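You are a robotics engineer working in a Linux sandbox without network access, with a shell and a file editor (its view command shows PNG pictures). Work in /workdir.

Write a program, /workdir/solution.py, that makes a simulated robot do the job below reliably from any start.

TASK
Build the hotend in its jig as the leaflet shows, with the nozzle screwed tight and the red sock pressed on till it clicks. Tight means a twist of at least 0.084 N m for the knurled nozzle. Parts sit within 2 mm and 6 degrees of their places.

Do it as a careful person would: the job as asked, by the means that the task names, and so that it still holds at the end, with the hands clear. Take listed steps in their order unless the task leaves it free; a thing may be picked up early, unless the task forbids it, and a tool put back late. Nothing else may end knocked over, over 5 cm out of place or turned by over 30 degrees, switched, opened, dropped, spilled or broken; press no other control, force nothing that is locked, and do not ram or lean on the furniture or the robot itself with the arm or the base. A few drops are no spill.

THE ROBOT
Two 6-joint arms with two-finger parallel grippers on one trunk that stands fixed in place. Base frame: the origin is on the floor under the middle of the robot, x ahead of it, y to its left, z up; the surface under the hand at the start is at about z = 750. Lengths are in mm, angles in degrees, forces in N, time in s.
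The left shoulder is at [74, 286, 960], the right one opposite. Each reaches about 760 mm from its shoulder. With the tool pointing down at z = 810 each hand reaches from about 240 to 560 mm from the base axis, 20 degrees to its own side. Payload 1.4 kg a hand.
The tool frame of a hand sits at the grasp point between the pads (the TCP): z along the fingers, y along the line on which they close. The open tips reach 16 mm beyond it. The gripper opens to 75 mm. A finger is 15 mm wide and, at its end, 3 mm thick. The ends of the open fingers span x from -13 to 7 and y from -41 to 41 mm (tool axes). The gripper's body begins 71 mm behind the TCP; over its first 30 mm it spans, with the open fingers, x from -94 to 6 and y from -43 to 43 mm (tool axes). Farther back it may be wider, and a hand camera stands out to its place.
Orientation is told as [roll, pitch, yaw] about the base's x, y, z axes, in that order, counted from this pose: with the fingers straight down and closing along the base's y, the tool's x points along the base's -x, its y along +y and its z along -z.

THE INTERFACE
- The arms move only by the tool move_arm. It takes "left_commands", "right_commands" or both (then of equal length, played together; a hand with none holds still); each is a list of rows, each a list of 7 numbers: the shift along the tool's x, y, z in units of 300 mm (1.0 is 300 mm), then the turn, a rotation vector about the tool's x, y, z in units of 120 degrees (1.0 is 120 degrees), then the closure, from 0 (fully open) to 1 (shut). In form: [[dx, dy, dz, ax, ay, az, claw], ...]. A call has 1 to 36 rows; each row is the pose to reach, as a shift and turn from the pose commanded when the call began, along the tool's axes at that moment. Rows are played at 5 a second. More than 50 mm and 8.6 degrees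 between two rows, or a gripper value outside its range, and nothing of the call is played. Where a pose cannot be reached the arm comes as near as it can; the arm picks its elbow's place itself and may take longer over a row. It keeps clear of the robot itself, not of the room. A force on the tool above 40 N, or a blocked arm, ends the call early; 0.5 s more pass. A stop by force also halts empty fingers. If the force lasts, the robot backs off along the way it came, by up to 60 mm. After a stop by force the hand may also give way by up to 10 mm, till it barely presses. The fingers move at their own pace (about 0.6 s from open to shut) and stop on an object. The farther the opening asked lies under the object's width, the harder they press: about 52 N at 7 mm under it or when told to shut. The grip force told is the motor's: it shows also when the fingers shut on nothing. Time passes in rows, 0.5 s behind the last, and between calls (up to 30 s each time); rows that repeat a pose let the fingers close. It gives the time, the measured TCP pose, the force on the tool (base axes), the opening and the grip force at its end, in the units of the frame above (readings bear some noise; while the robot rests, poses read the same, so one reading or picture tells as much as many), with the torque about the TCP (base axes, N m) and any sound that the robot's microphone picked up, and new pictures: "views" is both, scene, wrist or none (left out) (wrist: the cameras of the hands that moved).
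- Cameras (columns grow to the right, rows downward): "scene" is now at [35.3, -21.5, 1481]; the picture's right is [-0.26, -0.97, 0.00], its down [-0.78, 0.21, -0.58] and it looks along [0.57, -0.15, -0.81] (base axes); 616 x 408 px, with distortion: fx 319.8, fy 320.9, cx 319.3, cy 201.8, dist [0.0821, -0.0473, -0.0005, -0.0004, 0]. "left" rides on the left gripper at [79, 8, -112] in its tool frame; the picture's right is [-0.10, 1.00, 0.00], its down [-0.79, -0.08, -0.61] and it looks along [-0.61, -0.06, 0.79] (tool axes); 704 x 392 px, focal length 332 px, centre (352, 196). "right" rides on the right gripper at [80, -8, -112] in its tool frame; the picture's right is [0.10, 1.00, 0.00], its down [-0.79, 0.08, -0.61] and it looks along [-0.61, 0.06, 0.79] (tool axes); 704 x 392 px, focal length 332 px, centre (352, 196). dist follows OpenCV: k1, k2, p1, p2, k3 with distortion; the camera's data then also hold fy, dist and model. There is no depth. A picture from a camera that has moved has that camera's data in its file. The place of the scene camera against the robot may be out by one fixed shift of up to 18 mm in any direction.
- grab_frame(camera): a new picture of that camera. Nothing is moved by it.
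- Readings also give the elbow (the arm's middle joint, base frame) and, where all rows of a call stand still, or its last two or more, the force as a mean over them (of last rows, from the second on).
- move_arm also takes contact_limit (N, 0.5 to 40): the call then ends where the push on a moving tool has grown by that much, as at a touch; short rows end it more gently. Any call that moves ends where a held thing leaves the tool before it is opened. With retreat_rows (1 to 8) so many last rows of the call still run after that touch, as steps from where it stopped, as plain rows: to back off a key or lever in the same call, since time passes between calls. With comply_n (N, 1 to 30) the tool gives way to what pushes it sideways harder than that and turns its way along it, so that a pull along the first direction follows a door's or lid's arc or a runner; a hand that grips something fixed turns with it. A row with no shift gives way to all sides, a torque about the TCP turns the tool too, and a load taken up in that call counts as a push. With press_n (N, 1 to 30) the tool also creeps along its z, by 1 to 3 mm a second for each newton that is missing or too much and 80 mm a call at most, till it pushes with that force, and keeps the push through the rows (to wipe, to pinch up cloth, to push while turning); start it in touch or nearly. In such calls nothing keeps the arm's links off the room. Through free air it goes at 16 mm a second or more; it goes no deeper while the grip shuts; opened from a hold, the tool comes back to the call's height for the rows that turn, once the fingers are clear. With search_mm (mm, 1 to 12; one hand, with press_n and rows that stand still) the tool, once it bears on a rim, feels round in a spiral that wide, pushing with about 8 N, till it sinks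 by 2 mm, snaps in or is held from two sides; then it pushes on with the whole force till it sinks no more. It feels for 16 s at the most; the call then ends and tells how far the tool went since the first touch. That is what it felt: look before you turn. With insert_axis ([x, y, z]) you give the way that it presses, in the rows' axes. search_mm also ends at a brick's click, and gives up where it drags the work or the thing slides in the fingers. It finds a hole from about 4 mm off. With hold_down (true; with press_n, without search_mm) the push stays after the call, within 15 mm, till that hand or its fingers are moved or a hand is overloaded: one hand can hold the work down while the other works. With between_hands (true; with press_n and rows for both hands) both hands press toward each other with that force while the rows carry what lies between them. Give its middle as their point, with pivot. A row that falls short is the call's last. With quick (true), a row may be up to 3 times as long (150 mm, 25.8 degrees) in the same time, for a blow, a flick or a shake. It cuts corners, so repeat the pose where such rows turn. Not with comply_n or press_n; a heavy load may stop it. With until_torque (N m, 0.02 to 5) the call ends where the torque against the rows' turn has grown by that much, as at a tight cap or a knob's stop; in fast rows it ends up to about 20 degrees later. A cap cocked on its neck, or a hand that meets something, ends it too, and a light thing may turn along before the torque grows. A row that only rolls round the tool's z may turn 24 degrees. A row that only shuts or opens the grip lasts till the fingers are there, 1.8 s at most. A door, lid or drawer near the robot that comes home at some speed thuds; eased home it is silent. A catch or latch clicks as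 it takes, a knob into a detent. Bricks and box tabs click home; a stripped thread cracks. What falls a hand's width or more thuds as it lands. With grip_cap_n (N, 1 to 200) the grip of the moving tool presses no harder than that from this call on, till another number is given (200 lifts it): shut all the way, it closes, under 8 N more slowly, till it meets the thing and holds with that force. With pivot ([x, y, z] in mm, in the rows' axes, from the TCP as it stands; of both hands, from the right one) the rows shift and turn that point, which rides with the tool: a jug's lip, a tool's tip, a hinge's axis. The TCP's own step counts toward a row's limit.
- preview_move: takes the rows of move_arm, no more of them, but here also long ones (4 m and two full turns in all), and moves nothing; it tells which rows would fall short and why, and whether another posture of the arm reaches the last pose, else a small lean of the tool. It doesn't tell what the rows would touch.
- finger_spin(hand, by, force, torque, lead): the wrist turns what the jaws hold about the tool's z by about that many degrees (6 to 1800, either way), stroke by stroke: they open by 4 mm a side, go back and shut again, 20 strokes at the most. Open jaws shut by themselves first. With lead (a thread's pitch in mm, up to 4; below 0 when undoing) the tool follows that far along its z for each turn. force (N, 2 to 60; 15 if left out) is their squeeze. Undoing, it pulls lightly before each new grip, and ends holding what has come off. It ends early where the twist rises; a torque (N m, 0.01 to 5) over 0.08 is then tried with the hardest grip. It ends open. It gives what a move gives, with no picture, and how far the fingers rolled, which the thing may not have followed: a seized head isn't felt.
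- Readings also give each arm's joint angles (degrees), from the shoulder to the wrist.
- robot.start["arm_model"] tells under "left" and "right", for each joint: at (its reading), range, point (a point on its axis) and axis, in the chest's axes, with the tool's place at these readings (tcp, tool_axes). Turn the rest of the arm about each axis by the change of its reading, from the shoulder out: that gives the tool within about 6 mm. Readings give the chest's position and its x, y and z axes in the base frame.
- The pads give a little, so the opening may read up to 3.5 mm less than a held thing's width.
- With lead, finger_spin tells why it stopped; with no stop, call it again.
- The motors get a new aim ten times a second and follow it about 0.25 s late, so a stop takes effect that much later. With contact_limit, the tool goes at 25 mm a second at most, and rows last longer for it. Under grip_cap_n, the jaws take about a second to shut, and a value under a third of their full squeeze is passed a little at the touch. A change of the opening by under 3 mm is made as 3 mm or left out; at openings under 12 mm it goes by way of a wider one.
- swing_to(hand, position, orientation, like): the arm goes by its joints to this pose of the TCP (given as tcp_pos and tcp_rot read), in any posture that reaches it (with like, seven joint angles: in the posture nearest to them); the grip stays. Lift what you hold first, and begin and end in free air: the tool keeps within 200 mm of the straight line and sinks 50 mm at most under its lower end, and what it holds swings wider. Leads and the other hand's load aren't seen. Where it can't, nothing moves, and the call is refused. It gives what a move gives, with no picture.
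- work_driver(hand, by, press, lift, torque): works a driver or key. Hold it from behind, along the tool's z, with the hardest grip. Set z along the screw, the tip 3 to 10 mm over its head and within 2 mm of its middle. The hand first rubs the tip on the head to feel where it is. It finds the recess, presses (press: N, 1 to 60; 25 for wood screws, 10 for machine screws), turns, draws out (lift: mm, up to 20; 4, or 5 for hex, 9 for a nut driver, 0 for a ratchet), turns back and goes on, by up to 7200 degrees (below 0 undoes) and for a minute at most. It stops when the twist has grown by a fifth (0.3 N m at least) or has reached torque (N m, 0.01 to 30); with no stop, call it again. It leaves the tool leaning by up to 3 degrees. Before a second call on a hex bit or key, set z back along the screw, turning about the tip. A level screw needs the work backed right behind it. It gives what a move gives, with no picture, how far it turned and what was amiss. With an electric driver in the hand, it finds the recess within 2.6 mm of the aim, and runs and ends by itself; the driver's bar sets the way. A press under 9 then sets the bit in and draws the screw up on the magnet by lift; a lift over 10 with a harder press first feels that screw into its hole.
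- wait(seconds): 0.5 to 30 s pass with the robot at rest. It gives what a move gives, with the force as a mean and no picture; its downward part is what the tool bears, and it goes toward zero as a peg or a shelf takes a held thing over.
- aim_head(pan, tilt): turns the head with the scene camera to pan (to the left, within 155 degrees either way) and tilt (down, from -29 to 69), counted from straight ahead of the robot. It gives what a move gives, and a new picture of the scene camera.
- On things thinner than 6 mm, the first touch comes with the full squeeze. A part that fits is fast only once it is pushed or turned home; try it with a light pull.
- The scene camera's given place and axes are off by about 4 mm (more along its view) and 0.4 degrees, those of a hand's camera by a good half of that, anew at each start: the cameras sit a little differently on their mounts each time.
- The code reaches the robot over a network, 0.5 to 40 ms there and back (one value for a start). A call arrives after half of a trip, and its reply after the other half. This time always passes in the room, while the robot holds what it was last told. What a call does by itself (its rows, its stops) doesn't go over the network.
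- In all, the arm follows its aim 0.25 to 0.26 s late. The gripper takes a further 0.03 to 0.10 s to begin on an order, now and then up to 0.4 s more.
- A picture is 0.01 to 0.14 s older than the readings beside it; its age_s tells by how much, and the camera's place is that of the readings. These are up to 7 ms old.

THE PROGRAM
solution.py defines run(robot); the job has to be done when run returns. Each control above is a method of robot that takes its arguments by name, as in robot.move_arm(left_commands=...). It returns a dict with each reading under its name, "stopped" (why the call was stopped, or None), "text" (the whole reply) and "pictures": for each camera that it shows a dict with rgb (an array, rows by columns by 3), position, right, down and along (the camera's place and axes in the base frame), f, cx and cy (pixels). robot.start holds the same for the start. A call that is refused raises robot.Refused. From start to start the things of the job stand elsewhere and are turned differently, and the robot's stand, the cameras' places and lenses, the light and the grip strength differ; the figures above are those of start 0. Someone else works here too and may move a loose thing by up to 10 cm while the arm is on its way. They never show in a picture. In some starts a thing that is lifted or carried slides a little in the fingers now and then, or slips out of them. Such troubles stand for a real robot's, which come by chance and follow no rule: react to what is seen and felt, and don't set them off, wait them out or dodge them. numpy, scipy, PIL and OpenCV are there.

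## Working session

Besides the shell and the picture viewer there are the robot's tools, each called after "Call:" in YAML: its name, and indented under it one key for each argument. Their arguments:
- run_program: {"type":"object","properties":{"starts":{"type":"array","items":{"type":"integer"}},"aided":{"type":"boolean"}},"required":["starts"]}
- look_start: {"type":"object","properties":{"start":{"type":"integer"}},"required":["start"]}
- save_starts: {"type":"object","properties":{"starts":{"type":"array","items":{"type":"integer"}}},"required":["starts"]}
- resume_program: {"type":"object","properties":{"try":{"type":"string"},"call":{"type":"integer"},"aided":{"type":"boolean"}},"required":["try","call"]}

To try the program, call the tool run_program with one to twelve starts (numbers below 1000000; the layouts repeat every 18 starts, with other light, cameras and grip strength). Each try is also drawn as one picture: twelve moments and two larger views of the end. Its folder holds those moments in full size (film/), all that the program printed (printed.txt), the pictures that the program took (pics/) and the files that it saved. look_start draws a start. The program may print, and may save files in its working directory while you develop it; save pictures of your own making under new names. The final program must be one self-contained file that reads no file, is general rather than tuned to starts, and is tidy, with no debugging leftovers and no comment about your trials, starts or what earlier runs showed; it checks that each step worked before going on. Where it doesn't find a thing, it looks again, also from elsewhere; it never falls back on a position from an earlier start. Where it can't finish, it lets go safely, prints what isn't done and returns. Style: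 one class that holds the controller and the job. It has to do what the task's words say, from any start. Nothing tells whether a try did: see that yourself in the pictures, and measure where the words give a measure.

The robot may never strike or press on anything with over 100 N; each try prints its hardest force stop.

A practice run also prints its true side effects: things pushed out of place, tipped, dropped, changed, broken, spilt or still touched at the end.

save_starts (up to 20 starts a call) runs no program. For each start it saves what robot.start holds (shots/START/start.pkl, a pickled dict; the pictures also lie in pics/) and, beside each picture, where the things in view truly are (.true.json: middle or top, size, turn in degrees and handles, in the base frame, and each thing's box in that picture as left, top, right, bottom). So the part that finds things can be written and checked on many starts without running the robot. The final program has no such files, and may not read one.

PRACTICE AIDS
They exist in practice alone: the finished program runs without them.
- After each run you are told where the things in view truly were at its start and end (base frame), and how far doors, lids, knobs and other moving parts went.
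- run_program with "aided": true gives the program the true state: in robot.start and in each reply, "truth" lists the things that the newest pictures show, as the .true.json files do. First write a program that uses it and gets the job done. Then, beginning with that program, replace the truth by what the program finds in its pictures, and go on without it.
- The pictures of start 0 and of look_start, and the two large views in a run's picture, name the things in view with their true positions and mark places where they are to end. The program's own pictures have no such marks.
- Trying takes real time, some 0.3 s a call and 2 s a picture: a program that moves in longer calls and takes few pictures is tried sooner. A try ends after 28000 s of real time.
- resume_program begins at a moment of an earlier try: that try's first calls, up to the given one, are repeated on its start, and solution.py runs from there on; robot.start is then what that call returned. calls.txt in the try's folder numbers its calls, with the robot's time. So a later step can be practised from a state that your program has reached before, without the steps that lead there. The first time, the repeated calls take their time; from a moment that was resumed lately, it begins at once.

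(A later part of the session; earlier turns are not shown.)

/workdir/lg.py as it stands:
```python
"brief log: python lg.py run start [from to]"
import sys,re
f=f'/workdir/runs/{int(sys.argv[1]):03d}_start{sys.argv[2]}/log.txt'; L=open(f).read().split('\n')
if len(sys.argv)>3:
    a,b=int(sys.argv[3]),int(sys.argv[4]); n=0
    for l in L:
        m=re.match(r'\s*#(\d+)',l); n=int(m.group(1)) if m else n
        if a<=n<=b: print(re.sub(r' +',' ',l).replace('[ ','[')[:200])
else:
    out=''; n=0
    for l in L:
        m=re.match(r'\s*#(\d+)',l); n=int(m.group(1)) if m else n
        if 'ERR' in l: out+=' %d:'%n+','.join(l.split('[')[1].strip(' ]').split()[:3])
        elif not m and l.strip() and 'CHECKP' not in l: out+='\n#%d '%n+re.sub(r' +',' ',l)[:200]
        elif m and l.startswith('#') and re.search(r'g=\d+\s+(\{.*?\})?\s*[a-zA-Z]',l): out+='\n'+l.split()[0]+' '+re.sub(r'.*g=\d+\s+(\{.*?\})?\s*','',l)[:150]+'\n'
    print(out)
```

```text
truly, parts that move: reflow hot plate start button slides from 0 (shut) to 3 (open) mm: -0 at the start, -0 to -0 on the way, -0 at the end; cell charger test button slides from 0 (shut) to 3 (open) mm: -0 at the start, -0 to -0 on the way, -0 at the end; insert press knob slides from 0 (shut) to 75 (open) mm: -0 at the start, -0 to -0 on the way, -0 at the end; test fan turns from 0 (shut) to 360 (open) degrees: 0 at the start, 0 to 0 on the way, 0 at the end; bench power supply output button slides from 0 (shut) to 3 (open) mm: -0 at the start, -0 to -0 on the way, -0 at the end; bench power supply volts dial turns from 0 (shut) to 180 (open) degrees: 0 at the start, 0 to 0 on the way, 0 at the end; bench power supply power switch turns from -7 (shut) to 7 (open) degrees: -7 at the start, -7 to -7 on the way, -7 at the end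; heat insert press power switch turns from -7 (shut) to 7 (open) degrees: -7 at the start, -7 to -7 on the way, -7 at the end
calls 738 real 4302 cpu 438 setbacks 5 left []

start 84: the program ran to its end; ended at 1028 s after 541 calls; force stops 0; side effects: none; picture: runs/034_start84/film.png
truly, at the start (base frame, mm): hotend jig middle [481.0, -137.0, 772.0], turned 17.0 degrees; finned cooler middle [423.0, 8.0, 774.0], turned -159.0 degrees; fan shroud middle [497.0, 96.0, 767.0], turned -180.0 degrees; small fan middle [479.0, 150.0, 769.0], turned -90.0 degrees; insulator ring middle [463.0, 200.0, 759.0], turned -90.0 degrees; heater core middle [517.0, 203.0, 762.0], turned 28.0 degrees; knurled nozzle middle [445.0, 278.0, 760.0], turned 15.0 degrees; silicone sock middle [495.0, 291.0, 765.0], turned -90.0 degrees; hotend tray middle [479.0, 155.0, 763.0], turned -90.0 degrees; battery cell middle [460.0, 390.0, 759.0], turned 0.0 degrees; test fan middle [569.0, 340.0, 792.0], turned to 0.0 degrees (shut 0.0, open 360.0); battery cell middle [470.0, 425.0, 759.0], turned 0.0 degrees; insert press knob middle [666.0, 130.0, 980.0], slid to -0.0 (shut 0.0, open 75.0); bench power supply output button middle [655.0, 298.0, 835.0], slid to -0.0 (shut 0.0, open 3.0); leaflet middle [626.0, -115.0, 919.0], turned -90.0 degrees; bench power supply volts dial middle [649.0, 372.0, 825.0], turned to 0.0 degrees (shut 0.0, open 180.0)
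truly, at the end (base frame, mm): hotend jig middle [481.0, -137.0, 772.0], turned 17.0 degrees; finned cooler middle [478.0, -130.0, 790.0], turned -163.0 degrees; fan shroud middle [480.0, -136.0, 795.0], turned 17.0 degrees; small fan middle [484.0, -149.0, 799.0], turned 17.0 degrees; insulator ring middle [372.0, 14.0, 755.0], turned -114.0 degrees; heater core middle [519.0, 204.0, 762.0], turned 27.0 degrees; hotend tray middle [481.0, 156.0, 763.0], turned -91.0 degrees; leaflet middle [626.0, -115.0, 919.0], turned -90.0 degrees; insert press knob middle [666.0, 130.0, 980.0], slid to -0.0 (shut 0.0, open 75.0); red lead middle [333.0, -620.0, 752.0]; red plug middle [424.0, -603.0, 755.0], turned 1.0 degrees; soldering iron cord middle [556.0, -278.0, 756.0]; soldering iron middle [575.0, -340.0, 789.0], turned -90.0 degrees; iron rest middle [550.0, -340.0, 774.0], turned -90.0 degrees; usb stick middle [550.0, -620.0, 803.0], turned -90.0 degrees; usb hub middle [550.0, -620.0, 765.0], turned -90.0 degrees
truly, parts that move: test fan turns from 0 (shut) to 360 (open) degrees: 0 at the start, 0 to 0 on the way, 0 at the end; insert press knob slides from 0 (shut) to 75 (open) mm: -0 at the start, -0 to -0 on the way, -0 at the end; bench power supply output button slides from 0 (shut) to 3 (open) mm: -0 at the start, -0 to -0 on the way, -0 at the end; bench power supply volts dial turns from 0 (shut) to 180 (open) degrees: 0 at the start, 0 to 0 on the way, 0 at the end; cell charger test button slides from 0 (shut) to 3 (open) mm: -0 at the start, -0 to -0 on the way, -0 at the end; bench power supply power switch turns from -7 (shut) to 7 (open) degrees: -7 at the start, -7 to -7 on the way, -7 at the end; fume extractor power switch turns from -7 (shut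) to 7 (open) degrees: -7 at the start, -7 to -7 on the way, -7 at the end; heat insert press power switch turns from -7 (shut) to 7 (open) degrees: -7 at the start, -7 to -7 on the way, -7 at the end
calls 541 real 2988 cpu 489 setbacks 11 left ['ring', 'core', 'nozzle', 'screw', 'sock', 'press']

start 85: the program ran to its end; ended at 683 s after 445 calls; force stops 0; side effects: he nozzle is still touched; picture: runs/034_start85/film.png
truly, at the start (base frame, mm): hotend jig middle [482.0, -217.0, 772.0], turned 166.0 degrees; finned cooler middle [518.0, -71.0, 779.0], turned -91.0 degrees; fan shroud middle [519.0, -8.0, 767.0], turned -91.0 degrees; small fan middle [520.0, 49.0, 769.0], turned -91.0 degrees; insulator ring middle [504.0, 100.0, 759.0], turned -91.0 degrees; heater core middle [505.0, 139.0, 762.0], turned -164.0 degrees; knurled nozzle middle [416.0, 179.0, 756.0], turned -10.0 degrees; silicone sock middle [542.0, 229.0, 761.0], turned -15.0 degrees; rough bracket middle [520.0, 520.0, 771.0], turned -90.0 degrees; pasted board middle [525.0, 400.0, 756.0], turned -86.0 degrees; battery cell middle [520.0, 325.0, 759.0], turned 0.0 degrees; battery cell middle [510.0, 290.0, 759.0], turned 0.0 degrees; hotend tray middle [520.0, 54.0, 763.0], turned -91.0 degrees; leaflet middle [676.0, -215.0, 919.0], turned -90.0 degrees; soldering iron cord middle [606.0, -378.0, 756.0]; test fan middle [619.0, 240.0, 792.0], turned to 0.0 degrees (shut 0.0, open 360.0)
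truly, at the end (base frame, mm): hotend jig middle [482.0, -217.0, 772.0], turned 166.0 degrees; finned cooler middle [480.0, -225.0, 790.0], turned -14.0 degrees; fan shroud middle [481.0, -218.0, 795.0], turned 166.0 degrees; small fan middle [484.0, -206.0, 799.0], turned 166.0 degrees; heater core middle [480.0, -225.0, 824.0], turned -178.0 degrees; knurled nozzle middle [404.0, 162.0, 891.0], turned -1.0 degrees; silicone sock middle [542.0, 229.0, 761.0], turned -15.0 degrees; battery cell middle [510.0, 290.0, 759.0], turned 0.0 degrees; hotend tray middle [520.0, 53.0, 763.0], turned -91.0 degrees; battery cell middle [520.0, 325.0, 759.0], turned 0.0 degrees; test fan middle [619.0, 240.0, 792.0], turned to 0.0 degrees (shut 0.0, open 360.0); pasted board middle [525.0, 400.0, 756.0], turned -86.0 degrees; bench power supply volts dial middle [699.0, 272.0, 825.0], turned to 0.0 degrees (shut 0.0, open 180.0); rough bracket middle [520.0, 520.0, 771.0], turned -90.0 degrees; bench power supply power switch middle [703.0, 290.0, 778.0], turned to -7.0 degrees (shut -7.0, open 7.0); insert press knob middle [716.0, 30.0, 980.0], slid to -0.0 (shut 0.0, open 75.0)
truly, parts that move: test fan turns from 0 (shut) to 360 (open) degrees: 0 at the start, 0 to 0 on the way, 0 at the end; reflow hot plate start button slides from 0 (shut) to 3 (open) mm: -0 at the start, -0 to -0 on the way, -0 at the end; insert press knob slides from 0 (shut) to 75 (open) mm: -0 at the start, -0 to -0 on the way, -0 at the end; bench power supply output button slides from 0 (shut) to 3 (open) mm: -0 at the start, -0 to -0 on the way, -0 at the end; cell charger test button slides from 0 (shut) to 3 (open) mm: -0 at the start, -0 to -0 on the way, -0 at the end; bench power supply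 volts dial turns from 0 (shut) to 180 (open) degrees: 0 at the start, 0 to 0 on the way, 0 at the end; bench power supply power switch turns from -7 (shut) to 7 (open) degrees: -7 at the start, -7 to -7 on the way, -7 at the end; fume extractor power switch turns from -7 (shut) to 7 (open) degrees: -7 at the start, -7 to -7 on the way, -7 at the end
calls 445 real 2251 cpu 231 setbacks 11 left ['nozzle', 'screw', 'sock', 'press']

start 53: the program ran to its end; ended at 1654 s after 824 calls; force stops 0; side effects: he tray is still touched; picture: runs/034_start53/film.png
truly, at the start (base frame, mm): hotend jig middle [501.0, -92.0, 772.0], turned -177.0 degrees; finned cooler middle [579.0, -53.0, 767.0], turned 71.0 degrees; fan shroud middle [529.0, 93.0, 767.0], turned -90.0 degrees; small fan middle [529.0, 150.0, 769.0], turned -90.0 degrees; insulator ring middle [513.0, 200.0, 759.0], turned -90.0 degrees; heater core middle [561.0, 224.0, 762.0], turned 176.0 degrees; knurled nozzle middle [511.0, 263.0, 776.0], turned -90.0 degrees; silicone sock middle [545.0, 291.0, 765.0], turned -90.0 degrees; battery cell middle [520.0, 425.0, 759.0], turned 0.0 degrees; battery cell middle [510.0, 390.0, 759.0], turned 0.0 degrees; pasted board middle [525.0, 500.0, 756.0], turned -86.0 degrees; hotend tray middle [529.0, 155.0, 763.0], turned -90.0 degrees; rough bracket middle [520.0, 620.0, 771.0], turned -90.0 degrees; leaflet middle [676.0, -115.0, 919.0], turned -90.0 degrees; reflow hot plate start button middle [552.0, 675.0, 778.0], slid to -0.0 (shut 0.0, open 3.0)
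truly, at the end (base frame, mm): hotend jig middle [501.0, -92.0, 772.0], turned -177.0 degrees; finned cooler middle [501.0, -100.0, 790.0], turned -177.0 degrees; fan shroud middle [501.0, -93.0, 795.0], turned -177.0 degrees; small fan middle [500.0, -80.0, 799.0], turned -177.0 degrees; insulator ring middle [261.0, -42.0, 755.0], turned -100.0 degrees; heater core middle [580.0, 230.0, 762.0], turned 170.0 degrees; knurled nozzle middle [523.0, 265.0, 776.0], turned -90.0 degrees; silicone sock middle [557.0, 293.0, 765.0], turned -89.0 degrees; hotend tray middle [542.0, 157.0, 763.0], turned -90.0 degrees; test fan middle [619.0, 340.0, 792.0], turned to 0.0 degrees (shut 0.0, open 360.0); battery cell middle [510.0, 390.0, 759.0], turned 0.0 degrees; battery cell middle [520.0, 425.0, 759.0], turned 0.0 degrees; insert press knob middle [716.0, 130.0, 980.0], slid to -0.0 (shut 0.0, open 75.0); cell charger test button middle [630.0, 540.0, 775.0], slid to -0.0 (shut 0.0, open 3.0); red lead middle [383.0, -620.0, 752.0]; heat insert press power switch middle [840.0, 90.0, 830.0], turned to -7.0 degrees (shut -7.0, open 7.0)
truly, parts that move: reflow hot plate start button slides from 0 (shut) to 3 (open) mm: -0 at the start, -0 to -0 on the way, -0 at the end; test fan turns from 0 (shut) to 360 (open) degrees: 0 at the start, 0 to 0 on the way, 0 at the end; insert press knob slides from 0 (shut) to 75 (open) mm: -0 at the start, -0 to -0 on the way, -0 at the end; bench power supply output button slides from 0 (shut) to 3 (open) mm: -0 at the start, -0 to -0 on the way, -0 at the end; bench power supply volts dial turns from 0 (shut) to 180 (open) degrees: 0 at the start, 0 to 0 on the way, 0 at the end; bench power supply power switch turns from -7 (shut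) to 7 (open) degrees: -7 at the start, -7 to -7 on the way, -7 at the end; fume extractor power switch turns from -7 (shut) to 7 (open) degrees: -7 at the start, -7 to -7 on the way, -7 at the end; soldering station power switch turns from -7 (shut) to 7 (open) degrees: -7 at the start, -7 to -7 on the way, -7 at the end
calls 824 real 4601 cpu 840 setbacks 11 left ['ring', 'core', 'nozzle', 'screw', 'sock', 'press']

start 81: the program ran to its end; ended at 2112 s after 637 calls; force stops 0; side effects: none; picture: runs/034_start81/film.png
truly, at the start (base frame, mm): hotend jig middle [493.0, -93.0, 772.0], turned 180.0 degrees; finned cooler middle [514.0, 40.0, 778.0], turned 161.0 degrees; fan shroud middle [479.0, 93.0, 767.0], turned -90.0 degrees; small fan middle [479.0, 150.0, 769.0], turned -90.0 degrees; insulator ring middle [463.0, 200.0, 759.0], turned -90.0 degrees; heater core middle [422.0, 314.0, 760.0], turned -151.0 degrees; knurled nozzle middle [421.0, 207.0, 756.0], turned -98.0 degrees; silicone sock middle [496.0, 269.0, 765.0], turned -124.0 degrees; battery cell middle [470.0, 425.0, 759.0], turned 0.0 degrees; battery cell middle [460.0, 390.0, 759.0], turned 0.0 degrees; leaflet middle [626.0, -115.0, 919.0], turned -90.0 degrees; pasted board middle [475.0, 500.0, 756.0], turned -86.0 degrees; rough bracket middle [470.0, 620.0, 771.0], turned -90.0 degrees; soldering iron cord middle [556.0, -278.0, 756.0]; soldering iron middle [575.0, -340.0, 789.0], turned -90.0 degrees; hotend tray middle [479.0, 155.0, 763.0], turned -90.0 degrees
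truly, at the end (base frame, mm): hotend jig middle [441.0, -51.0, 772.0], turned 178.0 degrees; finned cooler middle [562.0, -26.0, 767.0], turned -109.0 degrees; fan shroud middle [479.0, 93.0, 767.0], turned -90.0 degrees; small fan middle [479.0, 150.0, 769.0], turned -90.0 degrees; insulator ring middle [463.0, 200.0, 759.0], turned -90.0 degrees; knurled nozzle middle [421.0, 207.0, 756.0], turned -98.0 degrees; silicone sock middle [496.0, 269.0, 765.0], turned -124.0 degrees; hotend tray middle [479.0, 155.0, 763.0], turned -90.0 degrees; leaflet middle [626.0, -115.0, 919.0], turned -90.0 degrees; insert press knob middle [666.0, 130.0, 980.0], slid to -0.0 (shut 0.0, open 75.0); red lead middle [333.0, -620.0, 752.0]; red plug middle [424.0, -603.0, 755.0], turned 1.0 degrees; heat insert press power switch middle [790.0, 90.0, 830.0], turned to -7.0 degrees (shut -7.0, open 7.0); soldering iron middle [575.0, -340.0, 789.0], turned -90.0 degrees; soldering iron cord middle [556.0, -278.0, 756.0]; green plug middle [424.0, -671.0, 755.0], turned 180.0 degrees
truly, parts that move: test fan turns from 0 (shut) to 360 (open) degrees: 0 at the start, 0 to 0 on the way, 0 at the end; insert press knob slides from 0 (shut) to 75 (open) mm: -0 at the start, -0 to -0 on the way, -0 at the end; bench power supply output button slides from 0 (shut) to 3 (open) mm: -0 at the start, -0 to -0 on the way, -0 at the end; bench power supply volts dial turns from 0 (shut) to 180 (open) degrees: 0 at the start, 0 to 0 on the way, 0 at the end; bench power supply power switch turns from -7 (shut) to 7 (open) degrees: -7 at the start, -7 to -7 on the way, -7 at the end; heat insert press power switch turns from -7 (shut) to 7 (open) degrees: -7 at the start, -7 to -7 on the way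, -7 at the end; fume extractor power switch turns from -7 (shut) to 7 (open) degrees: -7 at the start, -7 to -7 on the way, -7 at the end; cell charger test button slides from 0 (shut) to 3 (open) mm: -0 at the start, -0 to -0 on the way, -0 at the end
calls 637 real 5619 cpu 1520 setbacks 7 left ['cooler', 'shroud', 'fan', 'ring', 'core', 'nozzle', 'screw', 'sock', 'press']

start 82: the program ran to its end; ended at 1055 s after 565 calls; force stops 0; side effects: none; picture: runs/034_start82/film.png
truly, at the start (base frame, mm): hotend jig middle [503.0, -211.0, 772.0], turned -128.0 degrees; finned cooler middle [470.0, -24.0, 774.0], turned 93.0 degrees; fan shroud middle [529.0, -7.0, 767.0], turned -90.0 degrees; small fan middle [529.0, 50.0, 769.0], turned -90.0 degrees; insulator ring middle [513.0, 100.0, 759.0], turned -90.0 degrees; heater core middle [547.0, 135.0, 762.0], turned -90.0 degrees; knurled nozzle middle [491.0, 148.0, 759.0], turned -96.0 degrees; silicone sock middle [538.0, 185.0, 765.0], turned -81.0 degrees; hotend tray middle [529.0, 55.0, 763.0], turned -90.0 degrees; battery cell middle [510.0, 290.0, 759.0], turned 0.0 degrees; battery cell middle [520.0, 325.0, 759.0], turned 0.0 degrees; test fan middle [619.0, 240.0, 792.0], turned to 0.0 degrees (shut 0.0, open 360.0); leaflet middle [676.0, -215.0, 919.0], turned -90.0 degrees; pasted board middle [525.0, 400.0, 756.0], turned -86.0 degrees; insert press knob middle [716.0, 30.0, 980.0], slid to -0.0 (shut 0.0, open 75.0); bench power supply volts dial middle [699.0, 272.0, 825.0], turned to 0.0 degrees (shut 0.0, open 180.0)
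truly, at the end (base frame, mm): hotend jig middle [503.0, -211.0, 772.0], turned -128.0 degrees; finned cooler middle [509.0, -216.0, 790.0], turned 53.0 degrees; fan shroud middle [504.0, -212.0, 795.0], turned -126.0 degrees; small fan middle [493.0, -205.0, 799.0], turned -126.0 degrees; insulator ring middle [509.0, -216.0, 815.0], turned 135.0 degrees; knurled nozzle middle [509.0, -216.0, 824.0], turned 76.0 degrees; silicone sock middle [509.0, -216.0, 833.0], turned -101.0 degrees; battery cell middle [520.0, 325.0, 759.0], turned 0.0 degrees; pasted board middle [525.0, 400.0, 756.0], turned -86.0 degrees; battery cell middle [510.0, 290.0, 759.0], turned 0.0 degrees; rough bracket middle [520.0, 520.0, 771.0], turned -90.0 degrees; reflow hot plate start button middle [552.0, 575.0, 778.0], slid to -0.0 (shut 0.0, open 3.0); red lead middle [383.0, -720.0, 752.0]; soldering iron middle [625.0, -440.0, 789.0], turned -90.0 degrees; iron rest middle [600.0, -440.0, 774.0], turned -90.0 degrees; cell charger test button middle [630.0, 440.0, 775.0], slid to -0.0 (shut 0.0, open 3.0)
truly, parts that move: test fan turns from 0 (shut) to 360 (open) degrees: 0 at the start, 0 to 0 on the way, 0 at the end; insert press knob slides from 0 (shut) to 75 (open) mm: -0 at the start, -0 to -0 on the way, -0 at the end; bench power supply volts dial turns from 0 (shut) to 180 (open) degrees: 0 at the start, 0 to 0 on the way, 0 at the end; cell charger test button slides from 0 (shut) to 3 (open) mm: -0 at the start, -0 to -0 on the way, -0 at the end; reflow hot plate start button slides from 0 (shut) to 3 (open) mm: -0 at the start, -0 to -0 on the way, -0 at the end; bench power supply output button slides from 0 (shut) to 3 (open) mm: -0 at the start, -0 to -0 on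 the way, -0 at the end; bench power supply power switch turns from -7 (shut) to 7 (open) degrees: -7 at the start, -7 to -7 on the way, -7 at the end; fume extractor power switch turns from -7 (shut) to 7 (open) degrees: -7 at the start, -7 to -7 on the way, -7 at the end
calls 565 real 3559 cpu 334 setbacks 0 left []
```

```bash
cd /workdir; for s in 84 85; do echo "== $s"; python3 lg.py 34 $s | grep -v "STEP" | cut -c1-230 | sed -n '/SEATED fan/,$p' | awk 'NR<=22'; done
```

```text
== 84
#198 SEATED fan shroud est [0. 0. 0.] true [ -0.6 -12.4 799. ] 784.0 tilt 1 yaw 0.0
#206 PLAN ring left [7.7 0.4 0.3 4. ] w18+12 [-90. -5. 1.] [30. -5. 0.] STAGE [320. 40. 750.] 3s
#218 PLAN ring left [7.4 0. 0.3 4.1] w18+12 [-91. -6. 1.] [-120. -1. 1.] STAGE [320. 40. 750.] 4s
#235 PLAN ring right [4.5 0.3 0.7 0. ] w18+12 [ 50. -16. -2.] [-33. -15. -0.] 1s
#240 PRINT Setback: the ring is not where it was
#251 PRINT Setback: the ring is not where it seemed to be
#379 PLAN ring left [52.5 39.1 0.3 10. ] w18+12 [-68. -8. 3.] [-120. 0. 0.] STAGE [322.5 44.3 759. ] 6s
#386 PRINT Setback: the ring is not where it was
#401 PLAN ring left [52.7 39.4 0.2 10. ] w18+12 [-86. -11. -3.] [-100. -10. 0.] STAGE [320.9 44.9 759. ] 5s
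#405 PRINT Setback: the ring is not where it was
#415 PRINT Setback: the ring is not where it seemed to be
#453 PLAN ring left [39.2 31.2 0.2 4.3] w18+12 [-146. 4. 1.] [-50. -10. 0.] STAGE [320. 40. 750.] 5s
#457 PRINT Setback: the ring is not where it was
#467 PLAN ring left [41. 33.4 0.3 3.8] w18+12 [-139. -1. 4.] [-50. -15. 0.] STAGE [320. -40. 750.] 5s
#471 PRINT Setback: the ring is not where it was
#481 PLAN ring left [38.8 30.7 0.3 4.3] w18+12 [-133. -0. 1.] [-50. -15. 0.] STAGE [320. -40. 750.] 5s
#490 PRINT Setback: the fingers did not close on the ring as meant
#501 PLAN ring right [42.3 38.2 0.6 0. ] w18+12 [ 47. -30. -1.] [-34. -15. 0.] 4s
#511 PRINT Setback: the fingers did not close on the ring as meant
#523 PLAN ring left [42.4 34.3 0.3 4.3] w18+12 [-135. -1. 0.] [-50. -15. 0.] STAGE [320. -40. 750.] 5s
#527 PRINT Setback: the ring is not where it was
#537 PLAN ring left [42.5 34.5 0.3 4.2] w18+12 [-134. -1. 1.] [-50. -15. 0.] STAGE [320. -40. 750.] 5s
== 85
#286 SEATED fan shroud est [0. 0. 0.] true [ 1. -12.1 799. ] 784.0 tilt 1 yaw 1.0
#294 PLAN ring left [8.1 0.6 0.3 4.2] w18+12 [-114. -4. 2.] [-120. -5. 0.] STAGE [320. 40. 750.] 4s
#305 PLAN ring left [7.7 0. 0.3 4.4] w18+12 [-115. -6. 2.] [-120. -1. 1.] STAGE [320. 40. 750.] 4s
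#322 PLAN ring right [4.5 0.3 0.6 0. ] w18+12 [111. -13. -2.] [ 37. -15. -0.] 1s
#335 PLAN ring right [4.3 0. 0.8 0. ] w18+12 [ 72. -16. -1.] [ 46. -16. 0.] 1s 346:0.2,-1.2,1. 347:-0.4,-0.2,-0.1
#356 SEATED ring cooler est [0. 0. 0.] true [ 0. 8.2 815. ] 810.0 tilt 0 yaw 32.0
#364 PLAN core right [6.5 1.3 1.7 0. ] w20+12 [ 60. -41. -1.] [ 46. -40. -0.] 1s
#380 PLAN core right [5.3 0. 1.8 0. ] w20+12 [ 49. -40. 0.] [ 47. -41. -1.] 1s 391:-1.1,0.3,0.7 392:-0.4,0.2,-0.4
#401 SEATED core ring est [0. 0. 0.] true [ 0. 8.2 824. ] 816.0 tilt 0 yaw 16.0
#409 PLAN nozzle right [8.2 3.5 1.2 0. ] w12.6+12 [165. 32. -7.] [ 47. -50. -0.] 1s
#422 PLAN nozzle right [4.7 0. 1.2 0. ] w12.6+12 [158. 30. -19.] [-22. -49. -1.] 1s
#423 PRINT Setback: it found no way there; nothing moved
#426 PLAN nozzle right [4.7 0. 1.2 0. ] w12.6+12 [158. 30. -18.] [-22. -49. -1.] 1s
#426 PRINT Setback: it found no way there; nothing moved
#428 PLAN nozzle right [4.7 0. 1.2 0. ] w12.6+12 [158. 30. -18.] [-22. -49. -1.] 1s
#428 PRINT Setback: it found no way there; nothing moved
#430 PLAN nozzle right [4.7 0. 1.2 0. ] w12.6+12 [159. 30. -18.] [-22. -49. -1.] 1s
#430 PRINT Setback: it found no way there; nothing moved
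#432 PLAN nozzle right [4.7 0. 1.2 0. ] w12.6+12 [158. 30. -18.] [-22. -49. -1.] 1s
#432 PRINT Setback: it found no way there; nothing moved
#434 PLAN nozzle right [4.7 0. 1.2 0. ] w12.6+12 [159. 30. -18.] [-22. -49. -1.] 1s
#434 PRINT Setback: it found no way there; nothing moved
```

```bash
cd /workdir && for s in 53 81; do echo "== $s"; python3 lg.py 34 $s | grep -v "STEP" | cut -c1-200 | awk -v s=$s '/SEATED fan/{f=1} f||s==81' | head -34; done; for s in 63 64 73 75 76; do echo "== $s"; python3 lg.py 34 $s | grep "PRINT Set" | cut -c1-130; done
```

```text
== 53
#220 SEATED fan shroud est [0. 0. 0.] true [ 0.4 -12. 799. ] 784.0 tilt 1 yaw 0.0
#228 PLAN ring left [8.5 0.6 0.3 4.7] w18+12 [-98. -5. 1.] [-120. -5. 0.] STAGE [320. 40. 750.] 5s
#243 PLAN ring left [8. 0. 0.3 4.7] w18+12 [-109. -6. 1.] [-120. -1. 0.] STAGE [320. 40. 750.] 4s
#260 PLAN ring right [4.7 0.3 0.9 0. ] w18+12 [111. -19. -1.] [ 54. -20. -0.] 1s
#268 PRINT Setback: the ring is not where it was
#281 PRINT Setback: the ring is not where it seemed to be
#427 PRINT Setback: the ring is nowhere to be seen
#454 PLAN ring left [11.8 3.4 0.2 4.7] w18+12 [-19. -11. 2.] [-50. -10. 0.] STAGE [320. 40. 750.] 5s
#465 stopped in row 2 (left hand): the held thing left the tool; the commanded pose is now the measured one

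#465 PRINT Setback: the arm was stopped: stopped in row 2 (left hand): the held thing left the tool; the commanded pose is now the measured one
#480 PLAN ring left [10.1 1.8 0.3 4.5] w18+12 [ -6. -21. 1.] [-60. -20. -0.] STAGE [320. 40. 750.] 4s
#490 PRINT Setback: the fingers did not close on the ring as meant
#517 PLAN ring left [11.3 2.8 0.4 4.6] w18+12 [ 19. -26. -0.] [-50. -25. 0.] STAGE [320. -40. 750.] 5s
#528 PRINT Setback: the fingers did not close on the ring as meant
#563 PLAN ring left [14.7 6.3 0.2 4.7] w18+12 [ -7. -10. 0.] [-50. -10. 0.] STAGE [320. 40. 750.] 3s
#574 PRINT Setback: the fingers did not close on the ring as meant
#601 PLAN ring left [15.4 7.2 0.2 4.5] w18+12 [ 12. -16. 0.] [-40. -15. -0.] STAGE [320. 40. 750.] 5s
#612 stopped in row 4 (left hand): the held thing left the tool; the commanded pose is now the measured one

#612 PRINT Setback: the ring slipped out of the fingers
#742 PRINT Setback: the ring is nowhere to be seen
#765 PLAN ring left [14.1 5.7 0.3 4.7] w18+12 [ 5. -21. -0.] [-60. -20. -0.] STAGE [320. 40. 750.] 4s
#777 PRINT Setback: the fingers did not close on the ring as meant
#812 PLAN ring left [12.8 4.2 0.4 4.7] w18+12 [ 22. -26. -0.] [-50. -25. 0.] STAGE [320. -40. 750.] 5s
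#824 PRINT Setback: the fingers did not close on the ring as meant
== 81

#37 PLAN cooler left [6.5 0.7 2.3 0. ] w22+12 [-18. -35. -0.] [ 0. -35. 0.] 0s
#52 PLAN cooler left [8.4 0. 0.6 4.3] w22+12 [-18. -35. -0.] [-80. -35. -0.] STAGE [320. -40. 750.] 3s
#53 stopped in row 4 (left hand): the held thing left the tool; the commanded pose is now the measured one

#53 PRINT Setback: the arm was stopped: stopped in row 4 (left hand): the held thing left the tool; the commanded pose is now the measured one
#54 PRINT Setback: the cooler slipped out of the fingers
#93 PRINT Setback: no grasp of the cooler is in reach
#240 PRINT Setback: the cooler is nowhere to be seen
#358 PRINT Setback: the cooler is not where it seemed to be
#496 PRINT Setback: the cooler is nowhere to be seen
#608 PRINT Setback: the cooler is not where it seemed to be
== 63
#337 PRINT Setback: the fingers did not close on the nozzle as meant
== 64
#346 PRINT Setback: the fingers did not close on the nozzle as meant
== 73
#250 PRINT Setback: the fingers did not close on the core as meant
== 75
#170 PRINT Setback: the fingers did not close on the fan as meant
== 76
#98 PRINT Setback: the cooler is not seen in its place
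#105 PRINT Setback: the cooler does not sit in its place
#333 PRINT Setback: the core has shifted in the fingers
#365 PRINT Setback: the core is not where it was
#417 PRINT Setback: the core does not sit in its place
```

```bash
cd /workdir; wc -l src/*.py
```

```text
  115 src/a_geo.py
   65 src/b_shapes.py
   86 src/c_arm.py
  167 src/d_sight.py
  170 src/e_belief.py
   98 src/e_search.py
  137 src/f_plan.py
  815 src/g_job.py
 1653 total
```

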